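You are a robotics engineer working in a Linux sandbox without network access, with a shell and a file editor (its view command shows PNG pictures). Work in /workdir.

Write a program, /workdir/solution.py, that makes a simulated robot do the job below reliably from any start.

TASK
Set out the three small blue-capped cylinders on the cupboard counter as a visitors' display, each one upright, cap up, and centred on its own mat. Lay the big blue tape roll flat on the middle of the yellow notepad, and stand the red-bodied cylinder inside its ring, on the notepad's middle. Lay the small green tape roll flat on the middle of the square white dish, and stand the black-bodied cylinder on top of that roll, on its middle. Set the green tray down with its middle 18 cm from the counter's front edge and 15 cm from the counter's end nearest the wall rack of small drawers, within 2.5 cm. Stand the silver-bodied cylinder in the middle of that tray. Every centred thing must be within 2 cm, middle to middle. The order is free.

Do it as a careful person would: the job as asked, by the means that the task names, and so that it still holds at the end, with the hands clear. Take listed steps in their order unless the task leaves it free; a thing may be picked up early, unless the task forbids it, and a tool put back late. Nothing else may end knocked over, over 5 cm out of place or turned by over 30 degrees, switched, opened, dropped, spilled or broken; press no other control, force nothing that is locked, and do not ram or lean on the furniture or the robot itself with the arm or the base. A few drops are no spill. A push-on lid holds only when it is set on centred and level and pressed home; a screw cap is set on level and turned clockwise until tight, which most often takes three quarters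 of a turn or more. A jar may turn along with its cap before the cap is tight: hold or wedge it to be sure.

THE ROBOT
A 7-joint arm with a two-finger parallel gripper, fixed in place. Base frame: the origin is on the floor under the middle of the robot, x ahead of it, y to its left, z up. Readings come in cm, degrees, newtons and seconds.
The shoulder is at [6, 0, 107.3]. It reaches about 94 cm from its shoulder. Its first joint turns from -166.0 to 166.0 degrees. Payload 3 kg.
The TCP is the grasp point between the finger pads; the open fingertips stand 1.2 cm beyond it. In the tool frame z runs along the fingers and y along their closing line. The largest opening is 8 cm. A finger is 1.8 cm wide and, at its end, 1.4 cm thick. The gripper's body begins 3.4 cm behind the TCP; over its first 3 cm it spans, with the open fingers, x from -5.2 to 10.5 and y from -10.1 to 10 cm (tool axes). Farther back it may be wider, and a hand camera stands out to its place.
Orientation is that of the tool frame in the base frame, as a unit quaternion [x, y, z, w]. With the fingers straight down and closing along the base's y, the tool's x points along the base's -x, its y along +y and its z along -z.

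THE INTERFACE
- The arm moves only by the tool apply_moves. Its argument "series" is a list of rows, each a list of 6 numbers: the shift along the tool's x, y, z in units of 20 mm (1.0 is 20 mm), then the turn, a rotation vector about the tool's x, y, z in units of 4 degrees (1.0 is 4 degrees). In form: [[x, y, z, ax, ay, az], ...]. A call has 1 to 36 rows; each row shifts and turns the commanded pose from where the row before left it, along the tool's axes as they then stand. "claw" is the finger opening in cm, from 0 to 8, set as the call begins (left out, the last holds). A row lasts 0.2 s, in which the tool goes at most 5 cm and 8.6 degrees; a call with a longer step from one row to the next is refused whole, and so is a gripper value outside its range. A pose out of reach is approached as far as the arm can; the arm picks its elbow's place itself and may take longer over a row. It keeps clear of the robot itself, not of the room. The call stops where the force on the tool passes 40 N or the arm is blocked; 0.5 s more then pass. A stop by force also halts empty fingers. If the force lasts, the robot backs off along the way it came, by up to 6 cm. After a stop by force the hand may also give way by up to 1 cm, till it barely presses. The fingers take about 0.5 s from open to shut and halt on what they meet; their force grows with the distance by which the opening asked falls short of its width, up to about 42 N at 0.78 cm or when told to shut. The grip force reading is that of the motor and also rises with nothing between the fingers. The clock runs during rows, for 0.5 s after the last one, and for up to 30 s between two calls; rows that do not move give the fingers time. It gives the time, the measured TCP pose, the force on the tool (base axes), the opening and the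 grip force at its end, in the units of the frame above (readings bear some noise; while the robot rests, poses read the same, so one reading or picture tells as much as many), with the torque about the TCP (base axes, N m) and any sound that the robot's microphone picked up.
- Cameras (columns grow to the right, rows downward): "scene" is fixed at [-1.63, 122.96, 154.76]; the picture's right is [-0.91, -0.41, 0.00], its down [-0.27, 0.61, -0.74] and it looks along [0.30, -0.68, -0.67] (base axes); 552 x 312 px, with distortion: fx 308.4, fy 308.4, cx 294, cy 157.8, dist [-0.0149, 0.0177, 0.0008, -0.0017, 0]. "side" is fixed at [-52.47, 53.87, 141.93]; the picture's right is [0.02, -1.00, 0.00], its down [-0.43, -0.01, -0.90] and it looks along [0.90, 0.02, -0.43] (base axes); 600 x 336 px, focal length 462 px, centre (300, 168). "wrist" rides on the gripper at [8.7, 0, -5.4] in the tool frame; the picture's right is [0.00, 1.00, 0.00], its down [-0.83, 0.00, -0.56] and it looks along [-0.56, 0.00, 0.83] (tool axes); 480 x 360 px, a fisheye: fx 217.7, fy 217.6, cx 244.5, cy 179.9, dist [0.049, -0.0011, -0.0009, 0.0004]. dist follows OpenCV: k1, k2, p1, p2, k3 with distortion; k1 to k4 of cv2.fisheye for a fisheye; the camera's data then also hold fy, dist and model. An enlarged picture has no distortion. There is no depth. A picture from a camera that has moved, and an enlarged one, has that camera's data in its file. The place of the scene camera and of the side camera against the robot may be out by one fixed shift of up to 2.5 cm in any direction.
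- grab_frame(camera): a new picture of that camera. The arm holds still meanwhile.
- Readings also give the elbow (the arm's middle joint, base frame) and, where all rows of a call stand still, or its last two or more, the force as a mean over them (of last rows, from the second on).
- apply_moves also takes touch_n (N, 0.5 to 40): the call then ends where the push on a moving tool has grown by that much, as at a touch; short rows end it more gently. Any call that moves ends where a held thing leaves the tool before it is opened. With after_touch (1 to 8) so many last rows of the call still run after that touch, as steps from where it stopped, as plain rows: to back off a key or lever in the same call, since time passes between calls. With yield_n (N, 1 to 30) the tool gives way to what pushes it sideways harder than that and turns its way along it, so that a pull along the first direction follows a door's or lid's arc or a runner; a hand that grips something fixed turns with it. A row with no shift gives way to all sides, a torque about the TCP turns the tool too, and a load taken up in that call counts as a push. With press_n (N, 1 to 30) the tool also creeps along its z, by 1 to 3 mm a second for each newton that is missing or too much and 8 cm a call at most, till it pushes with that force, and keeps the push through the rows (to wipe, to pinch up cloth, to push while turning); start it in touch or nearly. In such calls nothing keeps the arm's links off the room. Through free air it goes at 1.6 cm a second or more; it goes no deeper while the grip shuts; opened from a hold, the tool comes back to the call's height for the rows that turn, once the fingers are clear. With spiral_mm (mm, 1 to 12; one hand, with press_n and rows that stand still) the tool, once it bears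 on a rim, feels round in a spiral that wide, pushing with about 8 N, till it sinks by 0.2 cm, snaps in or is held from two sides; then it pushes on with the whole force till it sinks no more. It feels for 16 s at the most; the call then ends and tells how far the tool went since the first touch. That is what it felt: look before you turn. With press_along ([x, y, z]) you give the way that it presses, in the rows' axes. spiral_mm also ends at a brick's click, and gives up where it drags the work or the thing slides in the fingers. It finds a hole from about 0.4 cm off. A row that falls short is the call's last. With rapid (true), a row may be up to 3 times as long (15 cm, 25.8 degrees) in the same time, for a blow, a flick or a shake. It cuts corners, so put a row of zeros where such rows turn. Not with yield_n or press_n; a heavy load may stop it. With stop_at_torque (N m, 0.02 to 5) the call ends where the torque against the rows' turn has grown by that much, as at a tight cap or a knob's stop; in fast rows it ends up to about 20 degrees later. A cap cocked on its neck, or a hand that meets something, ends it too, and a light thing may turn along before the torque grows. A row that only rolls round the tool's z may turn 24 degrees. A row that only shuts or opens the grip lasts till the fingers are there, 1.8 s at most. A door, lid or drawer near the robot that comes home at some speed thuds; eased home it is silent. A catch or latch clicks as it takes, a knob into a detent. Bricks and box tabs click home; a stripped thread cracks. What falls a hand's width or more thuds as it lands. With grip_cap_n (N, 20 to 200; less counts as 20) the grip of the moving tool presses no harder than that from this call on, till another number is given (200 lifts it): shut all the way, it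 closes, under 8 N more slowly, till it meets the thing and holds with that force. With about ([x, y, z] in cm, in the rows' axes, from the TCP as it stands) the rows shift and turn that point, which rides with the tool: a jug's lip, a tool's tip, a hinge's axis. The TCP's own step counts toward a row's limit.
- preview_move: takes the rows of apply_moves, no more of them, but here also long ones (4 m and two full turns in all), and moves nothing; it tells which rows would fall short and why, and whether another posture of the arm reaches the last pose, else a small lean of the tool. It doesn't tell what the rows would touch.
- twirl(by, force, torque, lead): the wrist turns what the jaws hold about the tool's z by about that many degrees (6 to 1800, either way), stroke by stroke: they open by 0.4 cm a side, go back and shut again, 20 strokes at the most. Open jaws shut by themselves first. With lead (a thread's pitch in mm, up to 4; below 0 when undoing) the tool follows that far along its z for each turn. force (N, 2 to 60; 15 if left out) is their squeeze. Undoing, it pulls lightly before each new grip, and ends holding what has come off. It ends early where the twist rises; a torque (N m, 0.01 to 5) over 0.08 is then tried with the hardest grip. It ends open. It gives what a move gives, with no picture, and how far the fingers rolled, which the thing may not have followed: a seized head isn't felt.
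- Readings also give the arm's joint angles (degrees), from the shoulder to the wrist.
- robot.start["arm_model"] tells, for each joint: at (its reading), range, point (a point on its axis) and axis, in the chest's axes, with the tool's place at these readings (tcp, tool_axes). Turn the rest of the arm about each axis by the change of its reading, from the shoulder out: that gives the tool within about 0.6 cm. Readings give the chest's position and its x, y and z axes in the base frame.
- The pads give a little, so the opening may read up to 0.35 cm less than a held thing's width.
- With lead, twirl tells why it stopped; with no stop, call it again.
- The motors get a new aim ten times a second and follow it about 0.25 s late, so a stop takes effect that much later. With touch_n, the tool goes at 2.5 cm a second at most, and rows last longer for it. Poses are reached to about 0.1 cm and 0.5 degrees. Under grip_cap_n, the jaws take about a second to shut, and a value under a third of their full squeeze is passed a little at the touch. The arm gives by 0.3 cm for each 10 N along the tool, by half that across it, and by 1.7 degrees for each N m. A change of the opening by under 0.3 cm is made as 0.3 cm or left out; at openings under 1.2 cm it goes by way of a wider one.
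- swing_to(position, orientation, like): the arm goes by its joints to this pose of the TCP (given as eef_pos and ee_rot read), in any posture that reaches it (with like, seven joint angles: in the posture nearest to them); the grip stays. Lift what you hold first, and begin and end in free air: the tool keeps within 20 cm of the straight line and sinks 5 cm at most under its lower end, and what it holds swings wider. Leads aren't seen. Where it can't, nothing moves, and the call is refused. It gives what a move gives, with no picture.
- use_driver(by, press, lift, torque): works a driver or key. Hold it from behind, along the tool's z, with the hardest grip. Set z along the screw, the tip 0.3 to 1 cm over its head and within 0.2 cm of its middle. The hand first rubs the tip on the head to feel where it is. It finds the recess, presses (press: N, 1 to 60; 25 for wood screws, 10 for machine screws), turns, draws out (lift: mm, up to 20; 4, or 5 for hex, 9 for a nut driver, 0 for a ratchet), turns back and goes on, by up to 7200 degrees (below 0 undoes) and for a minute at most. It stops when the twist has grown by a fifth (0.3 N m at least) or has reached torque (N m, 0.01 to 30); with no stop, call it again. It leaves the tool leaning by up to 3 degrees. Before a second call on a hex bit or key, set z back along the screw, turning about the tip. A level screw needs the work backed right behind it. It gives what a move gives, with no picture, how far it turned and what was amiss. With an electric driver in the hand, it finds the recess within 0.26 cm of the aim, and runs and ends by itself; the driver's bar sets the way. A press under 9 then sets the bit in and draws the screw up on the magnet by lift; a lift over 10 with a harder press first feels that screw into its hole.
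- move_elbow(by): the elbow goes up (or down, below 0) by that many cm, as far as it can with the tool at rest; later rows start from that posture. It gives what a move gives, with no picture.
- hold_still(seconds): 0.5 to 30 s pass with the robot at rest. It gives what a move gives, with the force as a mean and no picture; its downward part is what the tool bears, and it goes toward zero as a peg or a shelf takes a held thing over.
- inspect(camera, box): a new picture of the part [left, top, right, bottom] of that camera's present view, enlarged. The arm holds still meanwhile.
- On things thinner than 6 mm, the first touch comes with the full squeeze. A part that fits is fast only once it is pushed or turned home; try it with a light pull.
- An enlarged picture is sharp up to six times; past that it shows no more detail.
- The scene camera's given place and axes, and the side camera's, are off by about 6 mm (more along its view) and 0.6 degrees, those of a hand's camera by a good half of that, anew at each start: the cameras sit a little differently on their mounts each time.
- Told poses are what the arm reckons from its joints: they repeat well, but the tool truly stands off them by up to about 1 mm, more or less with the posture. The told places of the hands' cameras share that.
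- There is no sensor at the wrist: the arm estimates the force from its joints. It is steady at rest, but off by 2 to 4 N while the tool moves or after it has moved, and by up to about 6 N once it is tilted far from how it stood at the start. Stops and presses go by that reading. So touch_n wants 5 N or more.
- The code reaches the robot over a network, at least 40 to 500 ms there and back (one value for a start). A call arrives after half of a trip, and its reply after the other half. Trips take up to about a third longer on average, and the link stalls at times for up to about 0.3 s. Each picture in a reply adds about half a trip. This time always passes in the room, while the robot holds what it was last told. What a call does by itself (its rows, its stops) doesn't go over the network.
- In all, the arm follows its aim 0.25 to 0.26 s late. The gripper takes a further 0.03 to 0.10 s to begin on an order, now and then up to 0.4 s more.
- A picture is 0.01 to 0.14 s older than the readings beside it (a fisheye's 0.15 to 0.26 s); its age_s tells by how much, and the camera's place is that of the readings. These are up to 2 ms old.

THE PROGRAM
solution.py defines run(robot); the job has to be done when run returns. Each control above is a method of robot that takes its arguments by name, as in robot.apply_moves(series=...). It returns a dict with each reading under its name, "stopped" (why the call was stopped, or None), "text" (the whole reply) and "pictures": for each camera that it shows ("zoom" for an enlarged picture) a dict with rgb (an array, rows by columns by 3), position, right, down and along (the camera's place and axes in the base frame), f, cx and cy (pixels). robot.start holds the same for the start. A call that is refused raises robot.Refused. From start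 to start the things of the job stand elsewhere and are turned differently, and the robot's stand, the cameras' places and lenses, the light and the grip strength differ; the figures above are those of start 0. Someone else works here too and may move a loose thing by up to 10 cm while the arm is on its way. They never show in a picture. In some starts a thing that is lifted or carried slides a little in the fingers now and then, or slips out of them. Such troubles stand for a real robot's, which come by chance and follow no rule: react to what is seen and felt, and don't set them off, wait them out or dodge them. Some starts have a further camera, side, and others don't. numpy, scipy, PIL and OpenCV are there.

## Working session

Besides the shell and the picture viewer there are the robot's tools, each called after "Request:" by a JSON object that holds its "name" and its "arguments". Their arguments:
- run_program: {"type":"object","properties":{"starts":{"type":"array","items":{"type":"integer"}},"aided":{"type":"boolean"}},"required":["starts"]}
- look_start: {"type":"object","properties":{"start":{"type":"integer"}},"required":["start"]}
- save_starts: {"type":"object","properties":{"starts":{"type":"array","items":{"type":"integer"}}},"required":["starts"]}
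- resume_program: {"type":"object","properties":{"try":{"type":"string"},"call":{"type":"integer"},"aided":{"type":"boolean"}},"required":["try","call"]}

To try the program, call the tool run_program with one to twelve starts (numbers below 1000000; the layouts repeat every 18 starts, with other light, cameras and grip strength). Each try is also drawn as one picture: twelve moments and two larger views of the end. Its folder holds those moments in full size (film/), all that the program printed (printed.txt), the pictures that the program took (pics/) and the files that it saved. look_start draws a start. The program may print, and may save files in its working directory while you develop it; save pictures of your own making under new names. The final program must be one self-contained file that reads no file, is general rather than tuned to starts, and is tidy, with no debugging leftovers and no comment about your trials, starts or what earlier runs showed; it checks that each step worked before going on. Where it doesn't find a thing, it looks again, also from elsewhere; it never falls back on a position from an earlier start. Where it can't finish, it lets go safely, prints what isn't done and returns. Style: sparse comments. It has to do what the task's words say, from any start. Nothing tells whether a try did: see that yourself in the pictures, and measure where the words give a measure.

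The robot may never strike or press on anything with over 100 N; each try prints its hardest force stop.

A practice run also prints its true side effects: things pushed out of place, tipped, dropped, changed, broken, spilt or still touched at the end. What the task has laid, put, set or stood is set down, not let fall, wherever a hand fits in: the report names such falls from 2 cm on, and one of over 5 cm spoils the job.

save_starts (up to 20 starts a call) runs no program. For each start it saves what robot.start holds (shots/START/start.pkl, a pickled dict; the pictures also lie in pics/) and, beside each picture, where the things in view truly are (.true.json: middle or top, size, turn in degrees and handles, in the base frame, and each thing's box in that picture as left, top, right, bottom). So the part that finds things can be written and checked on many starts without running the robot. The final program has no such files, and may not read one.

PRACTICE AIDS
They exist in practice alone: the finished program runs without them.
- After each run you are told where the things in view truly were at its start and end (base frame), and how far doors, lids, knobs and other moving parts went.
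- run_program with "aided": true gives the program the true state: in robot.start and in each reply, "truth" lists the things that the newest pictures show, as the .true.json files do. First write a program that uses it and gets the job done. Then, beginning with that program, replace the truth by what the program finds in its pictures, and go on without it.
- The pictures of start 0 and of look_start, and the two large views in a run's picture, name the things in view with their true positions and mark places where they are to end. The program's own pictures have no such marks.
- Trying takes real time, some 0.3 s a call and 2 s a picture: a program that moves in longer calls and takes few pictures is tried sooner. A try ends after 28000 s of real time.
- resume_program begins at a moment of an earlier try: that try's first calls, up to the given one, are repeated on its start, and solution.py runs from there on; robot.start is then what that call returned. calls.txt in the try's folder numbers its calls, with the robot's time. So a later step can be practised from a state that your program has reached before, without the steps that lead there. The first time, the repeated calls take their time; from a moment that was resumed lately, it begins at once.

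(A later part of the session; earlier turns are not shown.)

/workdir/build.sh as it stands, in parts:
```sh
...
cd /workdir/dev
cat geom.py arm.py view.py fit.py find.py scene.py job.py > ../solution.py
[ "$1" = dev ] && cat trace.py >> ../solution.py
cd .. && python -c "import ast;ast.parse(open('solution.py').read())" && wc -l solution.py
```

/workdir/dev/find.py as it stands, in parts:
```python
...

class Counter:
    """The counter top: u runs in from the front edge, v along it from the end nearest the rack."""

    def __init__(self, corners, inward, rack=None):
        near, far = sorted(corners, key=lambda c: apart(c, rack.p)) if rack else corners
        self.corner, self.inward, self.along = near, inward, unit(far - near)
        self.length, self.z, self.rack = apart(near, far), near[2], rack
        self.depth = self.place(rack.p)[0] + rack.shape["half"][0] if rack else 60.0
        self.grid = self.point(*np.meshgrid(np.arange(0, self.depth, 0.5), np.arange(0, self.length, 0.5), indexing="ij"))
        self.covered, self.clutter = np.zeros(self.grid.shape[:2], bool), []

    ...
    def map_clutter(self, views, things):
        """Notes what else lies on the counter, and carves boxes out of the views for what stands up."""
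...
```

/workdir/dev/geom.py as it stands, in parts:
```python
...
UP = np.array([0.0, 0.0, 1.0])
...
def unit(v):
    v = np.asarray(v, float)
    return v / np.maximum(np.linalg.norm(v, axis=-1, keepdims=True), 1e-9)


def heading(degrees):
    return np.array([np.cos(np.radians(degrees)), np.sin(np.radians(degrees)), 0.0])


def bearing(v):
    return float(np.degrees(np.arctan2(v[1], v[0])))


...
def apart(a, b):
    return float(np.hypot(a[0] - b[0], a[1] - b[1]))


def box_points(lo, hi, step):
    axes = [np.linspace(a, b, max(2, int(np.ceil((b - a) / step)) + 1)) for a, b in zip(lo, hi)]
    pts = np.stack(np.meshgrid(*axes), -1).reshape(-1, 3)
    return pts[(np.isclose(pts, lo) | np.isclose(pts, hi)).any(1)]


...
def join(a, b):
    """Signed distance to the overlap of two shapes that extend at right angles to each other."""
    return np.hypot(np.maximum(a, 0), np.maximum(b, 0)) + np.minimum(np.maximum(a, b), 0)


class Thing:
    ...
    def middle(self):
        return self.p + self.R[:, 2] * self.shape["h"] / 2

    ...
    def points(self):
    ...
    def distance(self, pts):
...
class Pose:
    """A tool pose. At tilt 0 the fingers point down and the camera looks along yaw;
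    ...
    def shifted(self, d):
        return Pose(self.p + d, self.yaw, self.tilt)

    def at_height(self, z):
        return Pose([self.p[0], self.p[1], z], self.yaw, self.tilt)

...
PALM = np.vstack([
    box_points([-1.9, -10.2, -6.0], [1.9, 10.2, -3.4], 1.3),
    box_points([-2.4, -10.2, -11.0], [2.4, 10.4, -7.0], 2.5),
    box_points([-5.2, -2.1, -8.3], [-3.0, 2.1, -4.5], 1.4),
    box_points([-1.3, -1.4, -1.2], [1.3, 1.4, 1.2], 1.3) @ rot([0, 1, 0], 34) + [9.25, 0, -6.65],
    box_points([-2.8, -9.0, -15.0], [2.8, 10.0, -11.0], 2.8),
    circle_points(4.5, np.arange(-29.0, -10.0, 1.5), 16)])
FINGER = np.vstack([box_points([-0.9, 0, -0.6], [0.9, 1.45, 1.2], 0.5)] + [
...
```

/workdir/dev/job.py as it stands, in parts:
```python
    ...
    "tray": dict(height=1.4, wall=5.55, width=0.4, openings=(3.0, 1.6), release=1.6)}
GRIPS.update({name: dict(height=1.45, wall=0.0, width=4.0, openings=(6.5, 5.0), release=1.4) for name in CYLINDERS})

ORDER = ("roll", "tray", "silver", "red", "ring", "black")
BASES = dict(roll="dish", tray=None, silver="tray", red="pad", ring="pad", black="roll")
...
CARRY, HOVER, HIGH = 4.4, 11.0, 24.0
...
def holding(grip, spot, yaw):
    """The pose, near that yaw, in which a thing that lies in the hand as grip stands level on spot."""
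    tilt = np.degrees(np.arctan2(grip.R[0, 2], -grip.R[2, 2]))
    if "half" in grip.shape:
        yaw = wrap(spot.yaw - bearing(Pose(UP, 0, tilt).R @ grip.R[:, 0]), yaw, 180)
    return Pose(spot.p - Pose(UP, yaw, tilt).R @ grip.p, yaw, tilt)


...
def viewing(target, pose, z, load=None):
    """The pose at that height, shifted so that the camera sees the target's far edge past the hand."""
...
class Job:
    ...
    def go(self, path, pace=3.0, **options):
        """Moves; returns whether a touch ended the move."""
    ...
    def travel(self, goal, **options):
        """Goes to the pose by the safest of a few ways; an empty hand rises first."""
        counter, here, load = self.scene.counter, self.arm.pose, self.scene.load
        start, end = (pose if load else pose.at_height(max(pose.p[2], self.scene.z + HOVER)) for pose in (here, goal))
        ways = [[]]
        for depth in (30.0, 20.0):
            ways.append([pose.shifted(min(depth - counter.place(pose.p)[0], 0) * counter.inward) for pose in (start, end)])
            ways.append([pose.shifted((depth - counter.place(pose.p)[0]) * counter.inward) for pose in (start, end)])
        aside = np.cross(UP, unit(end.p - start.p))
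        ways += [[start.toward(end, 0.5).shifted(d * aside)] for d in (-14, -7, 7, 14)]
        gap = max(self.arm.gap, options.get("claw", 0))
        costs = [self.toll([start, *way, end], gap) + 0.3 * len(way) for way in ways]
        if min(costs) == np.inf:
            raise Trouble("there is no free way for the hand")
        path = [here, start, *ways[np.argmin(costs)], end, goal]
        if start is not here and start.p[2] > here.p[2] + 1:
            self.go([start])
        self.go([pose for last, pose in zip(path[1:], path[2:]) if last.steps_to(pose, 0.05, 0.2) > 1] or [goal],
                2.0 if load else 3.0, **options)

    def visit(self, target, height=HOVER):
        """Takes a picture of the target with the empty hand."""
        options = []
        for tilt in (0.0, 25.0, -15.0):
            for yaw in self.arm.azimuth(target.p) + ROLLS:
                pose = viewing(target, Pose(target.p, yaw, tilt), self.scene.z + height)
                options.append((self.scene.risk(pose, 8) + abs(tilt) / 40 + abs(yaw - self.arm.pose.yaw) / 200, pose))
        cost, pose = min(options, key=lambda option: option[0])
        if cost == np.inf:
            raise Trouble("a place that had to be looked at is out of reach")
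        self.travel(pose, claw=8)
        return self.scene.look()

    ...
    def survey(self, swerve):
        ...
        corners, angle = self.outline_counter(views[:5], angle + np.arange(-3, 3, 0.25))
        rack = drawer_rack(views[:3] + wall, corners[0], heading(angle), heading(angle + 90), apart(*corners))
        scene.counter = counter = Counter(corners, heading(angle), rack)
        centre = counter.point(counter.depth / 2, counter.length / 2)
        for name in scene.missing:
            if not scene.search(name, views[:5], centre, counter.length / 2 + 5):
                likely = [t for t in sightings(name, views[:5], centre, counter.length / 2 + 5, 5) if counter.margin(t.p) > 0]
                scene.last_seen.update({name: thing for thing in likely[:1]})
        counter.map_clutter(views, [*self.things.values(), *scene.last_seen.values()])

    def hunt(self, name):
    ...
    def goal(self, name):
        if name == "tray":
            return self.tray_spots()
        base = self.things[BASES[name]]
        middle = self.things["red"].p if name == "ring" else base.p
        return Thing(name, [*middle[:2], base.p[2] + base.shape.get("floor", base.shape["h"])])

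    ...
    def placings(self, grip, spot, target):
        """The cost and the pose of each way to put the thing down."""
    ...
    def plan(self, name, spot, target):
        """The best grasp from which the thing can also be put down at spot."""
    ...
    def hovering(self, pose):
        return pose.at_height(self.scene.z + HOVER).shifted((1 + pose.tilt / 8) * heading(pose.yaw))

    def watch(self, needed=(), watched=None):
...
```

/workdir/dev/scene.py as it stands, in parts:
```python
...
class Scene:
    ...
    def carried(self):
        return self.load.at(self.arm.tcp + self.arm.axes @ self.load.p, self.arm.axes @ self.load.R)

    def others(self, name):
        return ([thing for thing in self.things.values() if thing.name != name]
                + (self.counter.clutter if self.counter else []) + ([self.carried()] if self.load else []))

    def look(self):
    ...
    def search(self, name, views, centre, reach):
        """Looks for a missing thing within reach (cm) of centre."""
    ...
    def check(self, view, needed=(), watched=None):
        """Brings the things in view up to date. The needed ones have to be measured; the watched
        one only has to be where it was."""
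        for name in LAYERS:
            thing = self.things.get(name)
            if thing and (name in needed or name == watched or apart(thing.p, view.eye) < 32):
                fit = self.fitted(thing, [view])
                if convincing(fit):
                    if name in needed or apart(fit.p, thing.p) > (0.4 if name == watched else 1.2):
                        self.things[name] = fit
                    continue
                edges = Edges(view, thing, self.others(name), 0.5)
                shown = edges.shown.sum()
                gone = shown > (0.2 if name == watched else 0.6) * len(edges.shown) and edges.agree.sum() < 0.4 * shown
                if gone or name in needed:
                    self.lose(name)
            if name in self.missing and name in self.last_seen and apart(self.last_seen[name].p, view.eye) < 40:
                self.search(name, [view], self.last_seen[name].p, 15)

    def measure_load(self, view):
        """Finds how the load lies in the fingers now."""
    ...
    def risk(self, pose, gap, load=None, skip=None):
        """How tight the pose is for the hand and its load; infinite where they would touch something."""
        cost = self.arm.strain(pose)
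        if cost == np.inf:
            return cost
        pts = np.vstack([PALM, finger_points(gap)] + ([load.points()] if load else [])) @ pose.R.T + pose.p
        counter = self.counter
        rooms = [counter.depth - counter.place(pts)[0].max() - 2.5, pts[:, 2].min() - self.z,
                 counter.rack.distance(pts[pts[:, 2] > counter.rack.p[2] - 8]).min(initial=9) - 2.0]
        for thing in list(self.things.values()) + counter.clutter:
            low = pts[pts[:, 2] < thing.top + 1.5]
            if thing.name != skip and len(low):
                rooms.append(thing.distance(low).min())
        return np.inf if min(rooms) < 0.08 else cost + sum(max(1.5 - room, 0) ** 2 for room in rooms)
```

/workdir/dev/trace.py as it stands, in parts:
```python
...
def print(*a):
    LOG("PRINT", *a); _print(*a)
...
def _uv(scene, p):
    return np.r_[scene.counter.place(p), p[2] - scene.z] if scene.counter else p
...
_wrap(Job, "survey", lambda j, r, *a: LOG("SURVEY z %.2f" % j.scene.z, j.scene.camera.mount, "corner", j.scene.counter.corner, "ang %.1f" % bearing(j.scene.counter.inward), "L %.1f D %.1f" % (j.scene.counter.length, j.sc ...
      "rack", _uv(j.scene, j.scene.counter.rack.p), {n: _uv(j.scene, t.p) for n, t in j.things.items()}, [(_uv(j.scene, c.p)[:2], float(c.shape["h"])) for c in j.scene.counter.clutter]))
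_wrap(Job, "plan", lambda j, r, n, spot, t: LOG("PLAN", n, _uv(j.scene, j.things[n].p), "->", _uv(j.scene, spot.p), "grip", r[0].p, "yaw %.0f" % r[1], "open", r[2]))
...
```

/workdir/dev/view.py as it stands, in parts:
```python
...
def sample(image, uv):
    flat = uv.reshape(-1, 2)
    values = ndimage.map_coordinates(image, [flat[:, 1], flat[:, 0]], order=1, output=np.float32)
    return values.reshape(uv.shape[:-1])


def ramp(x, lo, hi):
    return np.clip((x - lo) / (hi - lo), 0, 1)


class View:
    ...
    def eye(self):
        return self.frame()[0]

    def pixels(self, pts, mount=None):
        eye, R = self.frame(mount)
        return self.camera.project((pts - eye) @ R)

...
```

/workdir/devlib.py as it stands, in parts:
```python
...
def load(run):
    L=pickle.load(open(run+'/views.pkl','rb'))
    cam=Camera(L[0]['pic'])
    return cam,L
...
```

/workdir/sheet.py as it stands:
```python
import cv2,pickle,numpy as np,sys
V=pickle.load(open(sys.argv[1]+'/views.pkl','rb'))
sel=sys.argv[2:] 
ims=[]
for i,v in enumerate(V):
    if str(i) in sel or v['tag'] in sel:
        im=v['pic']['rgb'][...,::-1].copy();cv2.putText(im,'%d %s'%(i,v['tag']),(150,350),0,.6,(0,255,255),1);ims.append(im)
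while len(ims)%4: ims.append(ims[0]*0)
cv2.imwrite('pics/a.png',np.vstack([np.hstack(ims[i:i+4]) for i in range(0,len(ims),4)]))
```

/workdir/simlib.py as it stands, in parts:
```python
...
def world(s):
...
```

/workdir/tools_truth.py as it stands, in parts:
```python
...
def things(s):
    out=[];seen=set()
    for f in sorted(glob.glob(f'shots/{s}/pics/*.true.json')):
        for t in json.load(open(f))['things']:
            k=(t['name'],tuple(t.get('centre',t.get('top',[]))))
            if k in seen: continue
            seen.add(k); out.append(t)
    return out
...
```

```bash
cd /workdir; ls runs/009_start18 runs/009_start18/pics | head -60; cat runs/009_start18/log.txt | grep -v "^       " | head -150
```

```text
runs/009_start18:
calls.txt
film
film.png
log.txt
pics
printed.txt
solution.py
views.pkl

runs/009_start18/pics:
000_scene.json
000_scene.png
000_side.json
000_side.png
000_wrist.json
000_wrist.png
002_wrist.json
002_wrist.png
005_wrist.json
005_wrist.png
007_wrist.json
007_wrist.png
010_wrist.json
010_wrist.png
012_wrist.json
012_wrist.png
017_wrist.json
017_wrist.png
020_wrist.json
020_wrist.png
023_wrist.json
023_wrist.png
026_wrist.json
026_wrist.png
028_wrist.json
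028_wrist.png
033_wrist.json
033_wrist.png
036_wrist.json
036_wrist.png
038_wrist.json
038_wrist.png
047_wrist.json
047_wrist.png
050_wrist.json
050_wrist.png
052_wrist.json
052_wrist.png
057_wrist.json
057_wrist.png
060_wrist.json
060_wrist.png
068_wrist.json
068_wrist.png
070_wrist.json
070_wrist.png
072_wrist.json
072_wrist.png
077_wrist.json
  look 0 t 4.2
  look 1 t 8.5
  look 2 t 13.0
    search pad True [52.98 67.04 89.8 ]
    fit tray [65.97 43.87 89.8 ] -> [66.39 44.47 89.8 ] shown 1.00 agree 0.93 spread 0.07 misfit 0.47
    search tray True [66.39 44.47 89.8 ]
    search ring True [11.38 62.04 89.8 ]
    search roll True [47.95 27.34 89.8 ]
    search red True [33.24 48.71 89.8 ]
    search black True [25.38 56.19 89.8 ]
    search silver True [24.74 41.57 89.8 ]
  look 3 t 18.0
  look 4 t 22.2
  look 5 t 34.0
  look 6 t 38.8
    fit dish [ 6.62 53.43  0.  ] -> [ 8.25 53.7  -0.  ] shown 0.28 agree 0.95 spread 0.19 misfit 0.47
    fit dish [14.67 56.42  0.  ] -> [13.55 56.88 -0.  ] shown 0.44 agree 0.17 spread 5.00 misfit 0.50
    fit dish [14.67 56.42  0.  ] -> [14.67 56.42  0.  ] shown 0.40 agree 0.00 spread 5.00 misfit 3.00
    fit dish [14.67 56.42  0.  ] -> [14.29 56.38  0.  ] shown 0.39 agree 0.10 spread 5.00 misfit 1.27
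    search dish False 
SURVEY z 89.57 [ 0.15 -0.04  0.12 -0.01 -0.15  0.1 ] corner [48.86  5.18 89.57] ang 44.8 L 91.7 D 61.6 rack [52.95 25.12 22.27] {'pad': array([46.66, 40.92,  0.  ]), 'tray': array([40.27, 15.39, -0.  ]), 'ring': array([13.62, 66.87,  0.  ]), 'roll': array([15.03, 16.32, -0.  ]), 'red': array([19.7 , 41.92,  0.  ]), 'black': array([19.53, 52.83,  0.  ]), 'silver': array([ 8.64, 42.9 ,  0.  ])} [(array([14.7 , 80.97]), 4.0), (array([52.08,  4.93]), 4.0), (array([14.25, 79.5 ]), 7.0), (array([52.5 ,  4.75]), 7.0), (array([13., 78.]), 10.0), (array([50.79,  5.56]), 10.0)]
  look 7 t 46.0
    search dish True [ 6.5  53.41  0.  ]
PLAN roll [15.03 16.32 -0.  ] -> [ 6.5  53.41  0.3 ] grip [0.  0.  2.1] yaw 123 open 8.0
  look 8 t 52.0
  look 9 t 54.0
  look 10 t 60.3
    load True roll [0.08 0.04 2.15] axis [-0.   -0.01 -1.  ]
  look 11 t 67.7
    load True roll [0.08 0.03 2.14] axis [ 0. -0. -1.]
  look 12 t 70.6
    load True roll [0.1  0.02 2.15] axis [-0. -0. -1.]
    lower True [ 0.    0.01 -0.04]
  look 13 t 82.6
PLACED roll offset 0.07
PRINT Trying again: the hand has no room to move the green tray.
PRINT Trying again: the hand has no room to move the green tray.
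PRINT Trying again: the hand has no room to move the green tray.
PRINT Trying again: the hand has no room to move the red cylinder.
PRINT Trying again: the hand has no room to move the red cylinder.
PRINT Trying again: the hand has no room to move the red cylinder.
PLAN black [19.53 52.83  0.  ] -> [ 6.42 53.37  2.2 ] grip [0.   0.   1.75] yaw 116 open 6.5
  look 14 t 86.2
  look 15 t 88.3
  look 16 t 95.0
    load False black [0.03 0.   1.68] axis [ 0.  0. -1.]
PRINT Trying again: the black cylinder does not sit in the fingers as it should.
  look 17 t 97.5
    load False black [0.03 0.   1.68] axis [ 0.  0. -1.]
PRINT Could not put it aside: the black cylinder does not sit in the fingers as it should.
    LOSE black
  look 18 t 110.2
    search black True [21.42 57.18  0.  ]
PLAN black [21.42 57.18  0.  ] -> [ 6.42 53.37  2.2 ] grip [0.   0.   1.75] yaw 119 open 6.5
  look 19 t 112.3
  look 20 t 114.4
  look 21 t 121.1
    load False black [0.01 0.   1.73] axis [ 0.  0. -1.]
PRINT Trying again: the black cylinder does not sit in the fingers as it should.
  look 22 t 123.3
    load False black [0.01 0.   1.73] axis [ 0.  0. -1.]
PRINT Could not put it aside: the black cylinder does not sit in the fingers as it should.
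    LOSE black
  look 23 t 136.3
    search black True [21.33 60.26  0.  ]
PLAN black [21.33 60.26  0.  ] -> [ 6.42 53.37  2.2 ] grip [0.   0.   1.75] yaw 151 open 6.5
  look 24 t 139.3
  look 25 t 141.4
  look 26 t 152.6
    load True black [0.12 0.07 1.88] axis [ 0.01 -0.02 -1.  ]
  look 27 t 156.1
    load True black [0.28 0.07 1.79] axis [-0.   -0.02 -1.  ]
  look 28 t 158.8
    load True black [0.26 0.07 1.77] axis [ 0.   -0.02 -1.  ]
    lower True [ 0.01  0.01 -0.04]
  look 29 t 170.0
    fit dish [ 6.45 53.3   0.  ] -> [ 6.43 53.32  0.  ] shown 0.64 agree 0.45 spread 0.05 misfit 0.24
    fit ring [13.62 66.87  0.  ] -> [13.62 66.97  0.  ] shown 0.86 agree 0.23 spread 0.18 misfit 0.87
    LOSE ring
    search ring False 
    fit roll [ 6.42 53.38  0.3 ] -> [ 6.44 53.39  0.3 ] shown 0.33 agree 0.66 spread 0.05 misfit 0.61
    LOSE roll
    fit roll [ 6.42 53.38  0.  ] -> [ 6.43 53.39  0.3 ] shown 0.33 agree 0.62 spread 0.05 misfit 0.62
    search roll False 
    fit black [ 6.45 53.38  2.16] -> [ 6.38 54.83  0.3 ] shown 1.00 agree 0.08 spread 0.03 misfit 2.84
    LOSE black
    fit black [ 6.44 55.08  0.  ] -> [ 6.48 55.    0.3 ] shown 1.00 agree 0.00 spread 0.03 misfit 3.00
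    fit black [ 9.85 50.56  0.  ] -> [ 9.64 50.81  0.3 ] shown 1.00 agree 0.35 spread 0.05 misfit 1.22
    fit black [ 9.25 63.01  0.  ] -> [ 9.46 62.79  0.  ] shown 1.00 agree 0.23 spread 0.14 misfit 1.28
    fit black [12.11 50.57  0.  ] -> [11.9  50.77  0.  ] shown 1.00 agree 0.15 spread 0.20 misfit 1.36
    search black False 
PLACED black offset inf
  look 30 t 173.2
    search ring False 
    search roll False 
    fit black [10.67 59.33  0.  ] -> [10.83 59.56  0.  ] shown 0.94 agree 0.18 spread 0.12 misfit 1.55
    fit black [10.08 66.12  0.  ] -> [10.1  66.26  0.  ] shown 1.00 agree 0.19 spread 0.12 misfit 1.45
    search black False 
  look 31 t 176.2
    fit dish [ 6.45 53.3   0.  ] -> [ 6.47 53.42  0.  ] shown 1.00 agree 0.30 spread 0.06 misfit 0.37
    search ring False 
    fit roll [ 6.42 53.38  0.  ] -> [ 6.47 53.39  0.3 ] shown 1.00 agree 0.26 spread 0.12 misfit 0.48
    search roll False 
    fit black [ 5.6  54.23  0.  ] -> [ 5.8  53.94  0.3 ] shown 1.00 agree 0.38 spread 0.04 misfit 1.84
    fit black [10.13 51.41  0.  ] -> [ 9.68 51.32  0.3 ] shown 1.00 agree 0.33 spread 0.07 misfit 1.23
    fit black [21.16 51.17  0.  ] -> [21.21 51.09  0.  ] shown 1.00 agree 0.17 spread 0.21 misfit 1.17
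    fit black [13.53 51.42  0.  ] -> [13.68 51.42  0.  ] shown 1.00 agree 0.17 spread 0.21 misfit 1.11
    fit black [17.2  51.15  0.  ] -> [17.58 51.15  0.  ] shown 1.00 agree 0.19 spread 0.19 misfit 1.20
    search black False 
    fit ring [34.51 79.38  0.  ] -> [33.81 75.94 -0.  ] shown 0.56 agree 0.09 spread 1.45 misfit 1.14
    search ring False 
  look 32 t 182.6
    search ring False 
  look 33 t 187.2
    search ring False 
    search roll False 
    search black True [ 5.   53.49  0.3 ]
    search ring False 
  look 34 t 190.9
    search ring False 
    fit roll [ 6.71 53.09  0.  ] -> [ 6.45 53.41  0.3 ] shown 0.56 agree 0.24 spread 0.33 misfit 0.31
    fit roll [ 3.61 49.41  0.  ] -> [ 3.68 49.18  0.  ] shown 0.86 agree 0.13 spread 0.38 misfit 0.78
    search roll False 
    fit black [ 5.   53.49  0.3 ] -> [ 5.18 54.82  0.3 ] shown 1.00 agree 0.65 spread 0.12 misfit 1.20
    LOSE black
    fit black [ 4.99 55.19  0.  ] -> [ 5.23 54.77  0.3 ] shown 1.00 agree 0.65 spread 0.11 misfit 1.17
    fit black [ 9.82 50.96  0.  ] -> [ 9.8  50.67  0.3 ] shown 1.00 agree 0.35 spread 0.14 misfit 0.83
    search black False 
    search ring False 
  look 35 t 195.9
    search ring False 
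    search roll False 
    fit black [13.49 51.82  0.  ] -> [14.03 51.78  0.  ] shown 1.00 agree 0.17 spread 0.20 misfit 1.30
    fit black [18.87 51.56  0.  ] -> [18.67 51.47  0.  ] shown 1.00 agree 0.19 spread 0.19 misfit 1.42
    search black False 
    search ring False 
  look 36 t 199.2
    search ring False 
    fit roll [ 3.32 49.69  0.  ] -> [ 2.49 50.36  0.  ] shown 0.42 agree 0.30 spread 0.27 misfit 0.56
    fit roll [ 6.42 53.38  0.  ] -> [ 6.51 53.41  0.3 ] shown 0.94 agree 0.28 spread 0.14 misfit 0.57
    search roll False 
    search black True [ 5.23 54.77  0.3 ]
    fit ring [38.18 70.2   0.  ] -> [34.89 69.66 -0.  ] shown 0.58 agree 0.05 spread 1.48 misfit 1.59
    search ring False 
  look 37 t 207.1
    search ring False 
  look 38 t 213.6
    search ring False 
  look 39 t 218.7
    fit ring [23.47 43.76  0.  ] -> [23.82 41.65 -0.  ] shown 0.50 agree 0.12 spread 0.67 misfit 1.15
```

```bash
cd /workdir; python sheet.py runs/009_start18 1 2 5 6 14 15 16 25 26 27 28 29
```

```text
(no output)
```

View /workdir/pics/a.png

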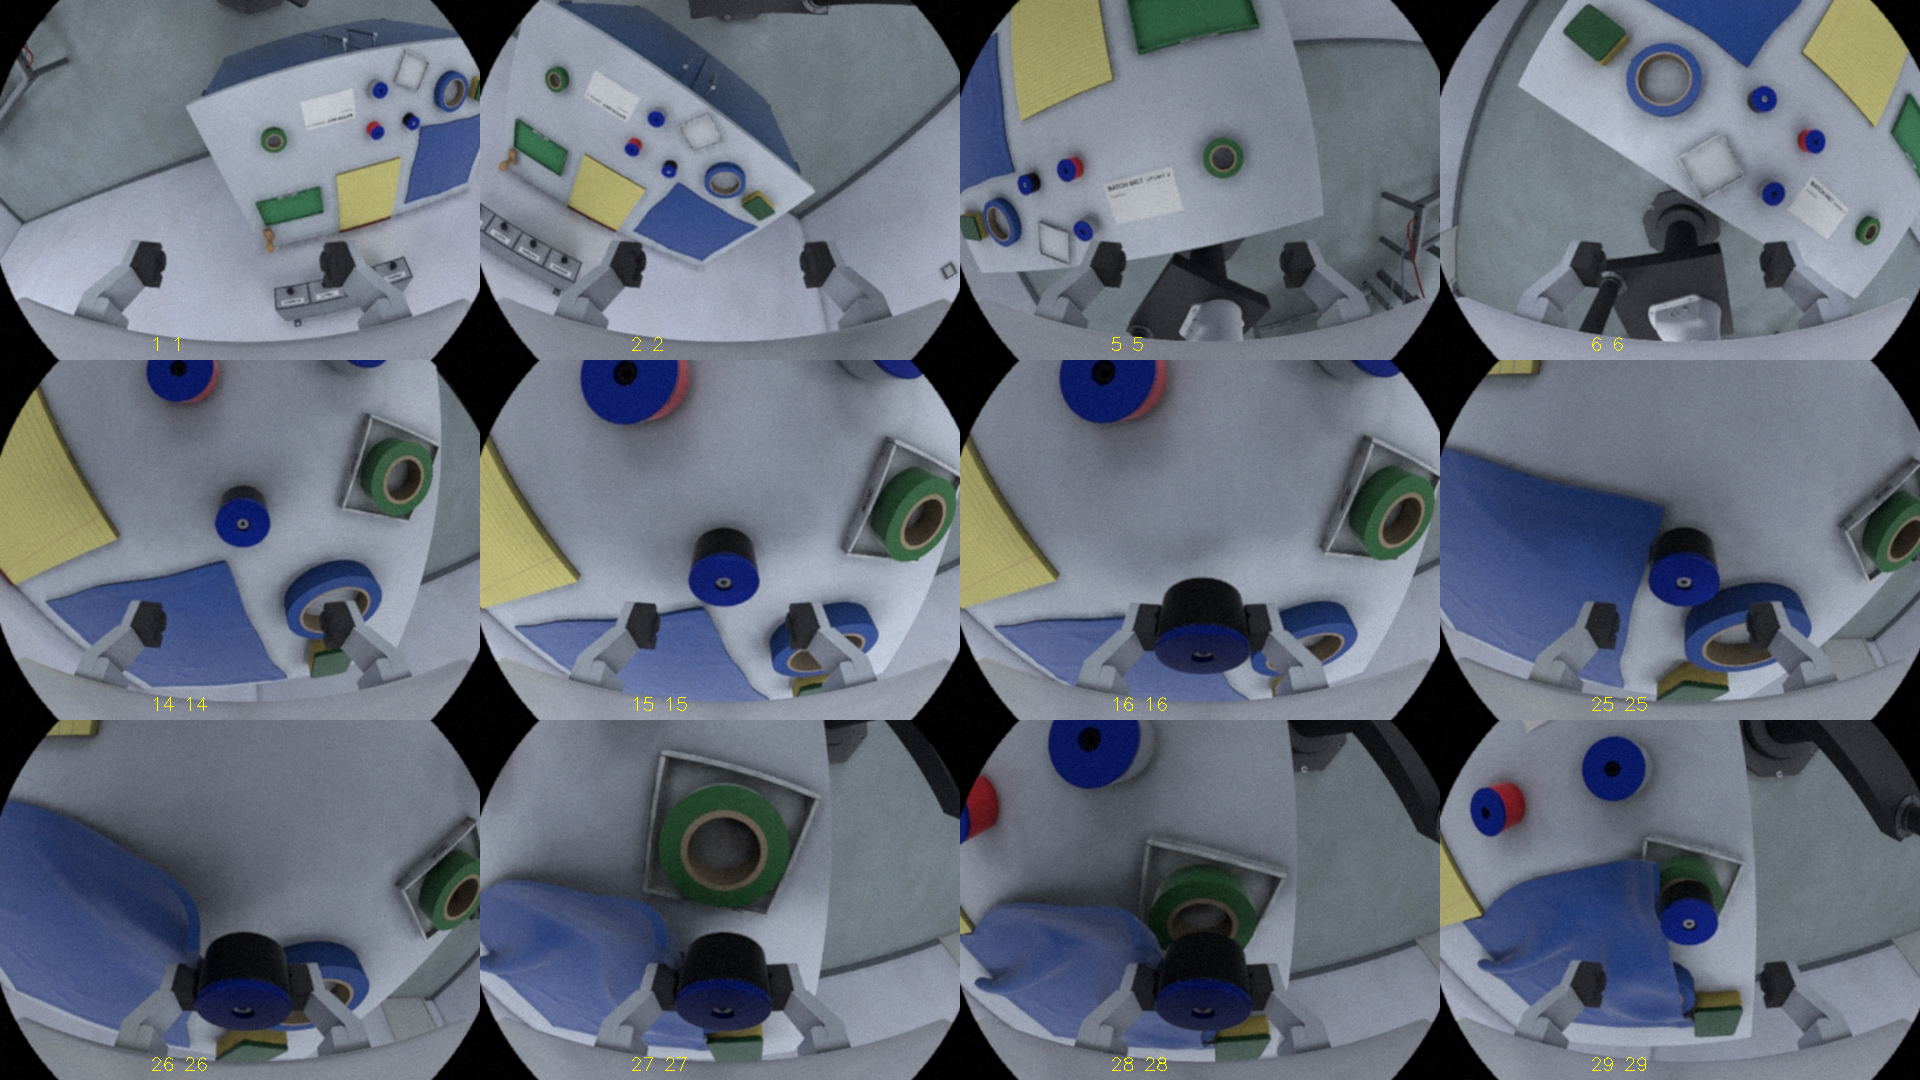

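```bash
cd /workdir; cat hand.py | head -50; ls runs/009_start18/film | head -20; python - <<'E'
import json
print(json.load(open('start0/pics/000_side.json')))
E
```

```text
import cv2,pickle,numpy as np
from scipy.spatial.transform import Rotation as Rot
O=pickle.load(open('runs/004_start3/out.pkl','rb'))
def proj(c,P):
    d=P-c['position'];return np.stack([c['cx']+c['f']*(d@c['right'])/(d@c['along']),c['cy']+c['f']*(d@c['down'])/(d@c['along'])],-1)
ims=[]
for (c,p,q),ax,(a0,a1,z0,z1),k in zip(O[:3],(0,1,1),((-13,13,-17,3),(-13,13,-17,3),(-6.5,6.5,-7,3)),(24,24,48)):
    R=Rot.from_quat(q).as_matrix()
    A,Z=np.meshgrid(np.arange(a0,a1,1/k),np.arange(z0,z1,1/k))
    uv=proj(c,np.array(p)+A[...,None]*R[:,ax]+Z[...,None]*R[:,2]).astype(np.float32)
    im=cv2.remap(c['rgb'][...,::-1].copy(),uv[...,0],uv[...,1],cv2.INTER_CUBIC);im=cv2.convertScaleAbs(im,alpha=1.8)
    for a in range(int(a0),int(a1)+1):
        x=int((a-a0)*k);cv2.line(im,(x,0),(x,480 if a%2==0 else 10),(0,200,200) if a else (0,0,255),1);cv2.putText(im,str(a),(x,20),0,.35,(0,0,255))
    for z in range(z0,z1):
        y=int((z-z0)*k);cv2.line(im,(0,y),(624 if z%2==0 else 10,y),(0,200,200) if z else (0,0,255),1);cv2.putText(im,str(z),(0,y),0,.35,(0,0,255))
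    ims.append(im)
top=np.hstack(ims)
bot=np.hstack([cv2.resize(c['rgb'][...,::-1],(624,480)) for c,_,_ in O[3:]])
print([c['rgb'].shape for c,_,_ in O])
cv2.imwrite('pics/a.png',np.vstack([top,bot]))
00_0s.png
01_30s.png
02_52s.png
03_80s.png
04_97s.png
05_117s.png
06_144s.png
07_170s.png
08_207s.png
09_261s.png
10_310s.png
11_349s.png
{'position': [-52.47, 53.87, 141.93], 'right': [0.0193, -0.9998, 0.0], 'down': [-0.4275, -0.0082, -0.904], 'along': [0.9038, 0.0174, -0.4276], 'f': 461.6, 'cx': 300.0, 'cy': 168.0, 'age_s': 0.029}
```

```bash
cd /workdir; python hand.py
```

```text
[(336, 600, 3), (336, 600, 3), (336, 600, 3), (480, 480, 3), (480, 480, 3), (480, 480, 3)]
```

View /workdir/pics/a.png

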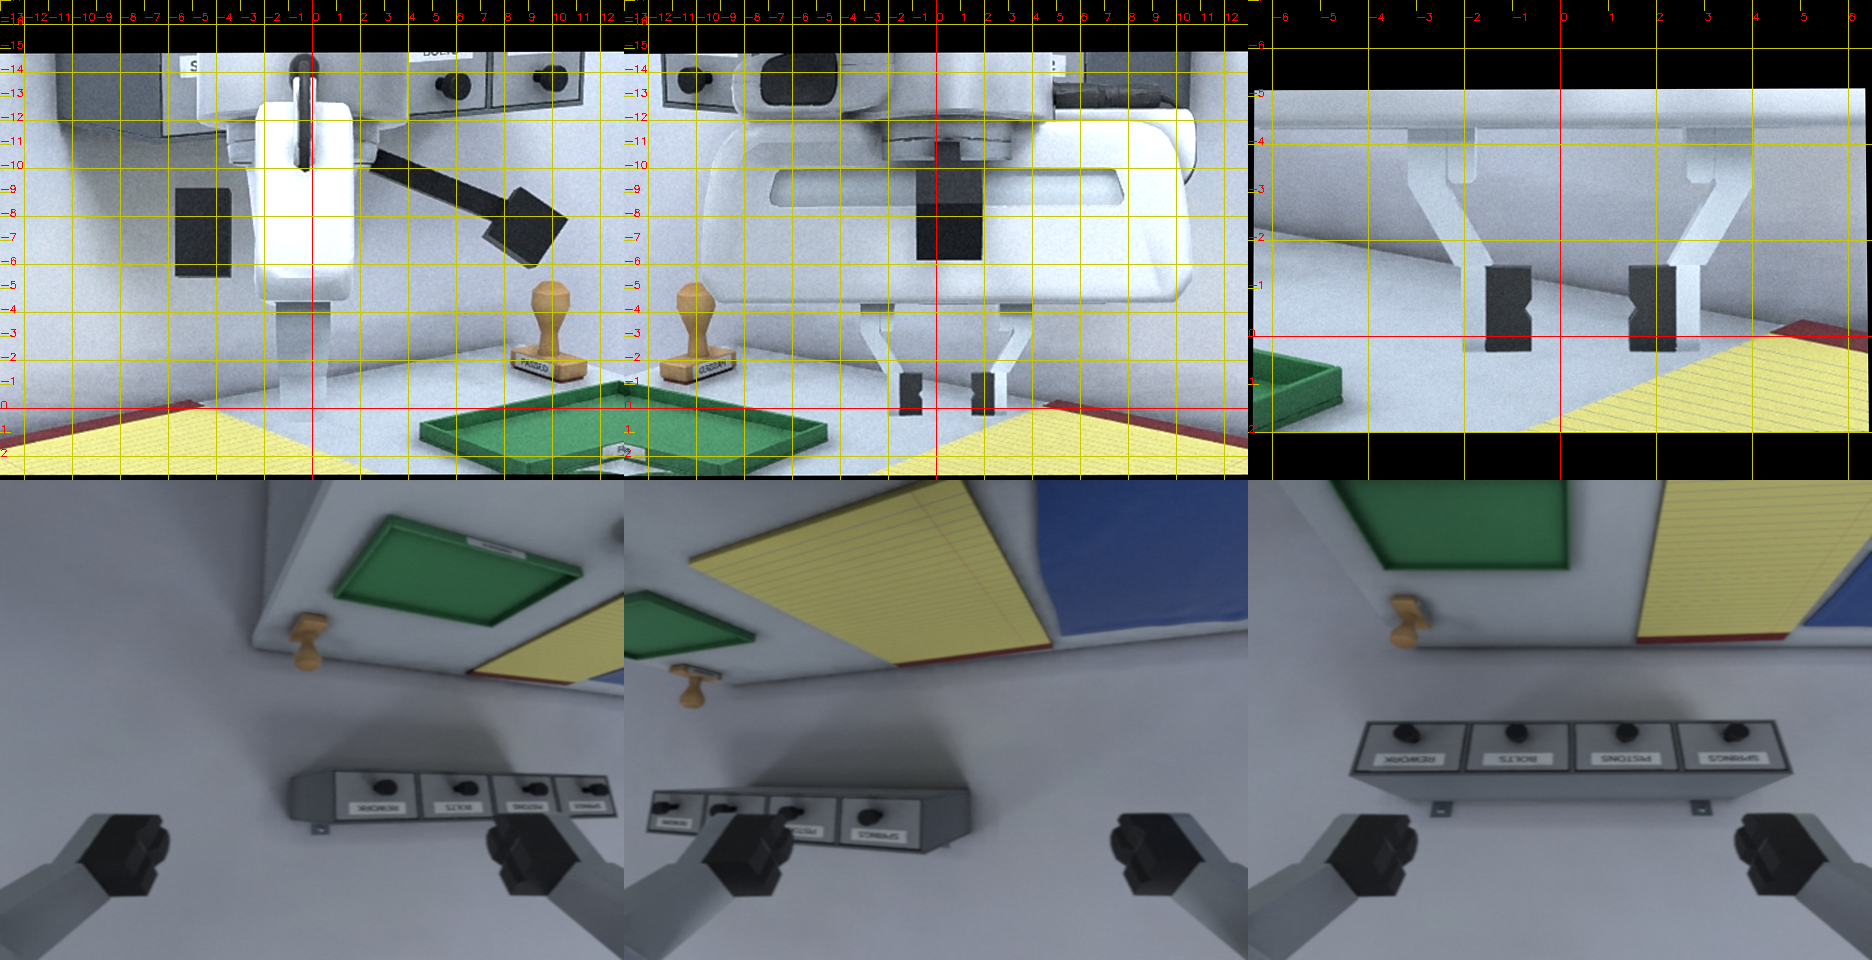

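```bash
cd /workdir/dev; cp -r . ../dev_v1; python - <<'E'
import re
def sub(f,a,b,n=1):
    s=open(f).read(); assert s.count(a)>=1,(f,a); open(f,'w').write(s.replace(a,b) if n==0 else s.replace(a,b,n))
sub('geom.py','''    box_points([-2.8, -9.0, -15.0], [2.8, 10.0, -11.0], 2.8),
''','''    box_points([-2.8, -9.0, -16.5], [2.8, -3.0, -11.0], 2.8),
    box_points([-1.0, 4.0, -13.3], [1.0, 10.2, -11.0], 2.5),
''')
s=open('find.py').read()
i=s.index('        self.covered, self.clutter = np.zeros')
s=s[:i]+'''        self.marks = np.zeros((3, *self.grid.shape[:2]), bool)
        self.rooms = np.full(self.marks.shape, 50.0)

    def point(self, u, v, h=0.0):
        return self.corner + np.multiply.outer(u, self.inward) + np.multiply.outer(v, self.along) + h * UP

    def place(self, p):
        return (p - self.corner) @ self.inward, (p - self.corner) @ self.along

    def margin(self, p):
        u, v = self.place(p)
        return np.minimum(np.minimum(u, self.depth - u), np.minimum(v, self.length - v))

    def headroom(self, pts):
        """The distance from the points to the rack or the wall."""
        return min(self.depth - self.place(pts)[0].max() - 0.5,
                   self.rack.distance(pts[pts[:, 2] > self.rack.p[2] - 6]).min(initial=6))

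    def room(self, pts, kind):
        """The distance across the counter from the points to the nearest thing of that kind."""
        cells = np.clip(np.round(np.transpose(self.place(pts)) * 2).astype(int), 0, np.subtract(self.marks.shape[1:], 1))
        return self.rooms[kind][tuple(cells.T)].min(initial=50)

    def cover(self, thing):
        """The area in square cm of paper, cloth and other things under the thing."""
        marked = self.grid[self.marks.any(0)] + (thing.p[2] - self.z + 0.1) * UP
        return 0.25 * np.count_nonzero(thing.distance(marked) < 1.0)

    def note_clutter(self, view, things):
        """Maps what the view shows besides the things: white is paper, blue is cloth, the rest stands up."""
        free = view.free.copy()
        for thing in things:
            cv2.fillConvexPoly(free, cv2.convexHull(view.pixels(thing.points()).round().astype(np.int32)), 0)
        uv = view.pixels(self.grid)
        seen = (sample(free, uv) > 0.99) & (unit(view.eye - self.grid)[..., 2] > 0.6)
        seen = ndimage.binary_erosion(seen, iterations=2, border_value=1)
        light, blue, green, warm = (sample(view.maps[key], uv) for key in ("light", "blue", "green", "warm"))
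        plain = (seen & (np.maximum(np.maximum(blue, green), warm) < 0.5)).astype(np.float32)
        usual = cv2.GaussianBlur(light * plain, (0, 0), 14) / (cv2.GaussianBlur(plain, (0, 0), 14) + 1e-6)
        found = {CLOTH: blue > 0.5, SOLID: np.maximum(green, warm) > 0.5}
        if view.eye[2] > self.z + 35:
            found[PAPER] = light > usual + 0.06
        for kind, mask in found.items():
            self.marks[kind][seen] = ndimage.binary_opening(mask & seen, iterations=2 if kind == PAPER else 1)[seen]
        for thing in things:
            if thing.middle[2] < self.z + 2.5:
                self.marks[:, thing.distance(self.grid + (thing.p[2] - self.z + 0.1) * UP) < 0.8] = False
        self.rooms = [np.minimum(ndimage.distance_transform_edt(~mask) / 2, 50) if mask.any() else np.full(mask.shape, 50.0)
                      for mask in self.marks]
'''
s=s.replace('''class Counter:
''','''PAPER, CLOTH, SOLID = range(3)


class Counter:
''')
open('find.py','w').write(s)

sub('scene.py','''        return ([thing for thing in self.things.values() if thing.name != name]
                + (self.counter.clutter if self.counter else []) + ([self.carried()] if self.load else []))
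''','''        return [thing for thing in self.things.values() if thing.name != name] + ([self.carried()] if self.load else [])
''')
sub('scene.py','''                self.search(name, [view], self.last_seen[name].p, 15)
''','''                self.search(name, [view], self.last_seen[name].p, 15)
        self.counter.note_clutter(view, self.others(None))
''')
s=open('scene.py').read()
i=s.index('        counter = self.counter\n        rooms = [')
s=s[:i]+'''        counter, heights = self.counter, pts[:, 2] - self.z
        rooms = [heights.min(), (counter.headroom(pts) - 0.7) * 0.6]
        for thing in self.things.values():
            low = pts[pts[:, 2] < thing.top + 1.5]
            if thing.name != skip and len(low):
                rooms.append(thing.distance(low).min())
        if min(rooms) < 0.08:
            return np.inf
        for kind, height, weight in ((CLOTH, 1.5, 4.0), (SOLID, 4.0, 10.0), (SOLID, 8.0, 1.5)):
            cost += weight * ramp(-counter.room(pts[heights < height], kind), -1.5, -0.3)
        return cost + sum(max(1.5 - room, 0) ** 2 for room in rooms)

    def drawn_back(self, pose):
        """The pose, shifted toward the front edge till the hand is well clear of the rack and the wall."""
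        for _ in range(12):
            if self.counter.headroom(PALM @ pose.R.T + pose.p) < 2.8:
                pose = pose.shifted(-self.counter.inward)
        return pose
'''
open('scene.py','w').write(s)

sub('job.py','dict(height=1.45, wall=0.0, width=4.0','dict(height=1.85, wall=0.0, width=4.0')
sub('job.py','''        start, end = (pose if load else pose.at_height(max(pose.p[2], self.scene.z + HOVER)) for pose in (here, goal))
''','''        start, end = here, goal
        if not load:
            if here.p[2] < self.scene.z + 5.5:
                self.go([here.at_height(self.scene.z + 6)])
            start, end = (self.scene.drawn_back(pose.at_height(self.scene.z + HOVER)) if pose.p[2] < self.scene.z + HOVER - 0.5
                          else pose for pose in (here, goal))
''')
sub('job.py','''        if start is not here and start.p[2] > here.p[2] + 1:
''','''        if start is not here:
''')
sub('job.py','''                pose = viewing(target, Pose(target.p, yaw, tilt), self.scene.z + height)
                options.append((self.scene.risk(pose, 8) + abs(tilt) / 40 + abs(yaw - self.arm.pose.yaw) / 200, pose))
''','''                ideal = viewing(target, Pose(target.p, yaw, tilt), self.scene.z + height)
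                pose = self.scene.drawn_back(ideal)
                options.append((self.scene.risk(pose, 8) + apart(pose.p, ideal.p) / 4 + abs(tilt) / 40
                                + abs(yaw - self.arm.pose.yaw) / 200, pose))
''')
sub('job.py','''        counter.map_clutter(views, [*self.things.values(), *scene.last_seen.values()])
''','''        for view in views[:5]:
            counter.note_clutter(view, scene.others(None))
''')
sub('job.py','''        return pose.at_height(self.scene.z + HOVER).shifted((1 + pose.tilt / 8) * heading(pose.yaw))
''','''        return self.scene.drawn_back(pose.at_height(self.scene.z + HOVER).shifted((1 + pose.tilt / 8) * heading(pose.yaw)))
''')
sub('trace.py',''', [(_uv(j.scene, c.p)[:2], float(c.shape["h"])) for c in j.scene.counter.clutter]))''','))')
E
cd ..; cat > t_plan.py <<'E'
from simlib import *
for s in range(18):
    job=world(s);W=job.things;C=job.scene.counter;out=[];t0=time.time()
    for n in ORDER:
        spot=job.goal(n);target='red' if n=='ring' else BASES[n]
        try:
            grip,yaw,op=job.plan(n,spot,target)
            pose=holding(grip,W[n],yaw)
            c,end=min(job.placings(grip,spot,target),key=lambda w:w[0]+abs(w[1].yaw-pose.yaw)/200)
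            a=bearing(C.inward)
            out.append('%s y%d>%d t%d o%.0f c%.1f/%.1f'%(n,yaw-a,end.yaw-a,pose.tilt,op,job.scene.risk(pose,op,skip=n),c))
            job.arm.pose=end
        except Trouble as e: out.append(n+' FAIL')
        W[n]=spot
    print(s,'pad',np.round(C.place(W['pad'].p)),' | '.join(out),'%.1fs'%(time.time()-t0))
E
python t_plan.py
```

```text
0 pad [47. 41.] roll y-26>-26 t0 o8 c0.4/1.8 | tray y90>90 t0 o3 c1.0/1.0 | silver y95>92 t0 o6 c0.3/0.4 | red FAIL | ring y220>190 t31 o4 c1.0/2.2 | black y86>78 t0 o6 c0.3/0.3 0.9s
1 pad [47. 41.] roll y-23>-19 t0 o8 c0.4/1.8 | tray y90>90 t0 o3 c1.0/1.0 | silver y89>96 t0 o6 c0.3/0.4 | red FAIL | ring y231>194 t31 o4 c1.0/1.9 | black y122>115 t0 o6 c0.3/0.3 0.9s
2 pad [45. 44.] roll y-18>-11 t0 o8 c0.4/1.8 | tray y90>90 t0 o3 c1.0/1.0 | silver y92>95 t0 o6 c0.3/0.4 | red y204>197 t31 o6 c0.6/1.4 | ring y215>182 t15 o4 c0.7/1.9 | black y65>63 t0 o6 c0.3/0.3 1.1s
3 pad [45. 44.] roll y-5>-1 t0 o8 c0.4/1.8 | tray y90>89 t0 o3 c1.0/1.0 | silver y93>100 t0 o6 c0.3/0.4 | red y193>190 t23 o6 c0.6/1.6 | ring y204>175 t15 o4 c0.7/1.5 | black y55>43 t0 o6 c0.3/0.3 1.2s
4 pad [46. 42.] roll y-7>-5 t0 o8 c0.4/1.8 | tray y90>89 t0 o3 c1.0/1.0 | silver y85>91 t0 o6 c0.3/0.4 | red y198>192 t31 o6 c0.6/1.4 | ring y226>192 t23 o4 c0.9/1.7 | black y59>54 t0 o6 c0.3/0.3 1.1s
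5 pad [47. 41.] roll y-24>-24 t0 o8 c0.4/1.8 | tray y90>90 t0 o3 c1.0/1.0 | silver y86>82 t0 o6 c0.3/0.4 | red FAIL | ring y223>193 t31 o4 c1.0/2.3 | black y195>200 t0 o6 c0.3/0.4 0.9s
6 pad [47. 41.] roll y4>5 t0 o8 c0.4/1.8 | tray y90>89 t0 o3 c1.0/1.0 | silver y95>96 t0 o6 c0.3/0.4 | red FAIL | ring y233>196 t31 o4 c1.0/1.9 | black y67>65 t0 o6 c0.3/0.3 1.0s
7 pad [47. 41.] roll y-28>-20 t0 o8 c0.4/1.8 | tray y90>90 t0 o3 c1.0/1.0 | silver y89>96 t0 o6 c0.3/0.4 | red FAIL | ring y229>194 t31 o4 c1.0/1.9 | black y107>99 t0 o6 c0.3/0.3 0.9s
8 pad [46. 43.] roll y-31>-22 t0 o8 c0.4/1.8 | tray y90>90 t0 o3 c1.0/1.0 | silver y86>82 t0 o6 c0.3/0.4 | red y200>195 t31 o6 c0.6/1.5 | ring y223>195 t23 o4 c0.9/2.4 | black y90>82 t0 o6 c0.3/0.3 1.0s
9 pad [39. 41.] roll y-4>0 t0 o8 c0.4/1.8 | tray y90>89 t0 o3 c1.0/1.0 | silver y88>89 t0 o6 c0.3/0.4 | red y185>179 t15 o6 c0.5/0.7 | ring y186>164 t0 o4 c0.3/0.9 | black y107>59 t0 o6 c0.3/0.3 0.9s
10 pad [47. 41.] roll y-18>-22 t0 o8 c0.4/1.8 | tray y90>90 t0 o3 c1.0/1.0 | silver y86>82 t0 o6 c0.3/0.4 | red FAIL | ring y223>193 t31 o4 c1.0/2.3 | black y75>67 t0 o6 c0.3/0.3 0.9s
11 pad [42. 40.] roll y-20>-18 t0 o8 c0.4/1.8 | tray y90>90 t0 o3 c1.0/1.0 | silver y86>82 t0 o6 c0.3/0.4 | red y185>178 t15 o6 c0.5/1.3 | ring y205>178 t15 o4 c0.7/1.5 | black y60>56 t0 o6 c0.3/0.3 1.2s
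12 pad [44. 43.] roll y-15>-15 t0 o8 c0.4/1.8 | tray y90>90 t0 o3 c1.0/1.0 | silver y86>89 t0 o6 c0.3/0.4 | red y199>193 t23 o6 c0.6/1.1 | ring y211>193 t15 o4 c0.7/1.5 | black y61>59 t0 o6 c0.3/0.3 1.3s
13 pad [47. 41.] roll y21>31 t0 o8 c0.4/1.8 | tray y90>90 t0 o3 c1.0/1.0 | silver y83>75 t0 o6 c0.3/0.4 | red FAIL | ring y225>190 t31 o4 c1.0/2.0 | black y118>121 t0 o6 c0.3/0.3 1.0s
14 pad [47. 41.] roll y-1>-6 t0 o8 c0.4/1.8 | tray y90>89 t0 o3 c1.0/1.0 | silver y85>91 t0 o6 c0.3/0.4 | red FAIL | ring y226>191 t31 o4 c1.0/2.0 | black y59>53 t0 o6 c0.3/0.3 0.9s
15 pad [47. 41.] roll y-17>-18 t0 o8 c0.4/1.8 | tray y90>90 t0 o3 c1.0/1.0 | silver y94>87 t0 o6 c0.3/0.4 | red FAIL | ring y229>197 t31 o4 c1.0/1.8 | black y201>206 t0 o6 c0.3/0.3 0.9s
16 pad [47. 41.] roll y4>2 t0 o8 c0.4/1.8 | tray y90>89 t0 o3 c1.0/1.0 | silver y95>96 t0 o6 c0.3/0.4 | red FAIL | ring y238>196 t31 o4 c1.0/1.9 | black y82>77 t0 o6 c0.3/0.3 0.9s
17 pad [47. 41.] roll y-18>-22 t0 o8 c0.4/1.8 | tray y90>90 t0 o3 c1.0/1.0 | silver y86>82 t0 o6 c0.3/0.4 | red FAIL | ring y223>193 t31 o4 c1.0/2.3 | black y90>82 t0 o6 c0.3/0.3 0.8s
```

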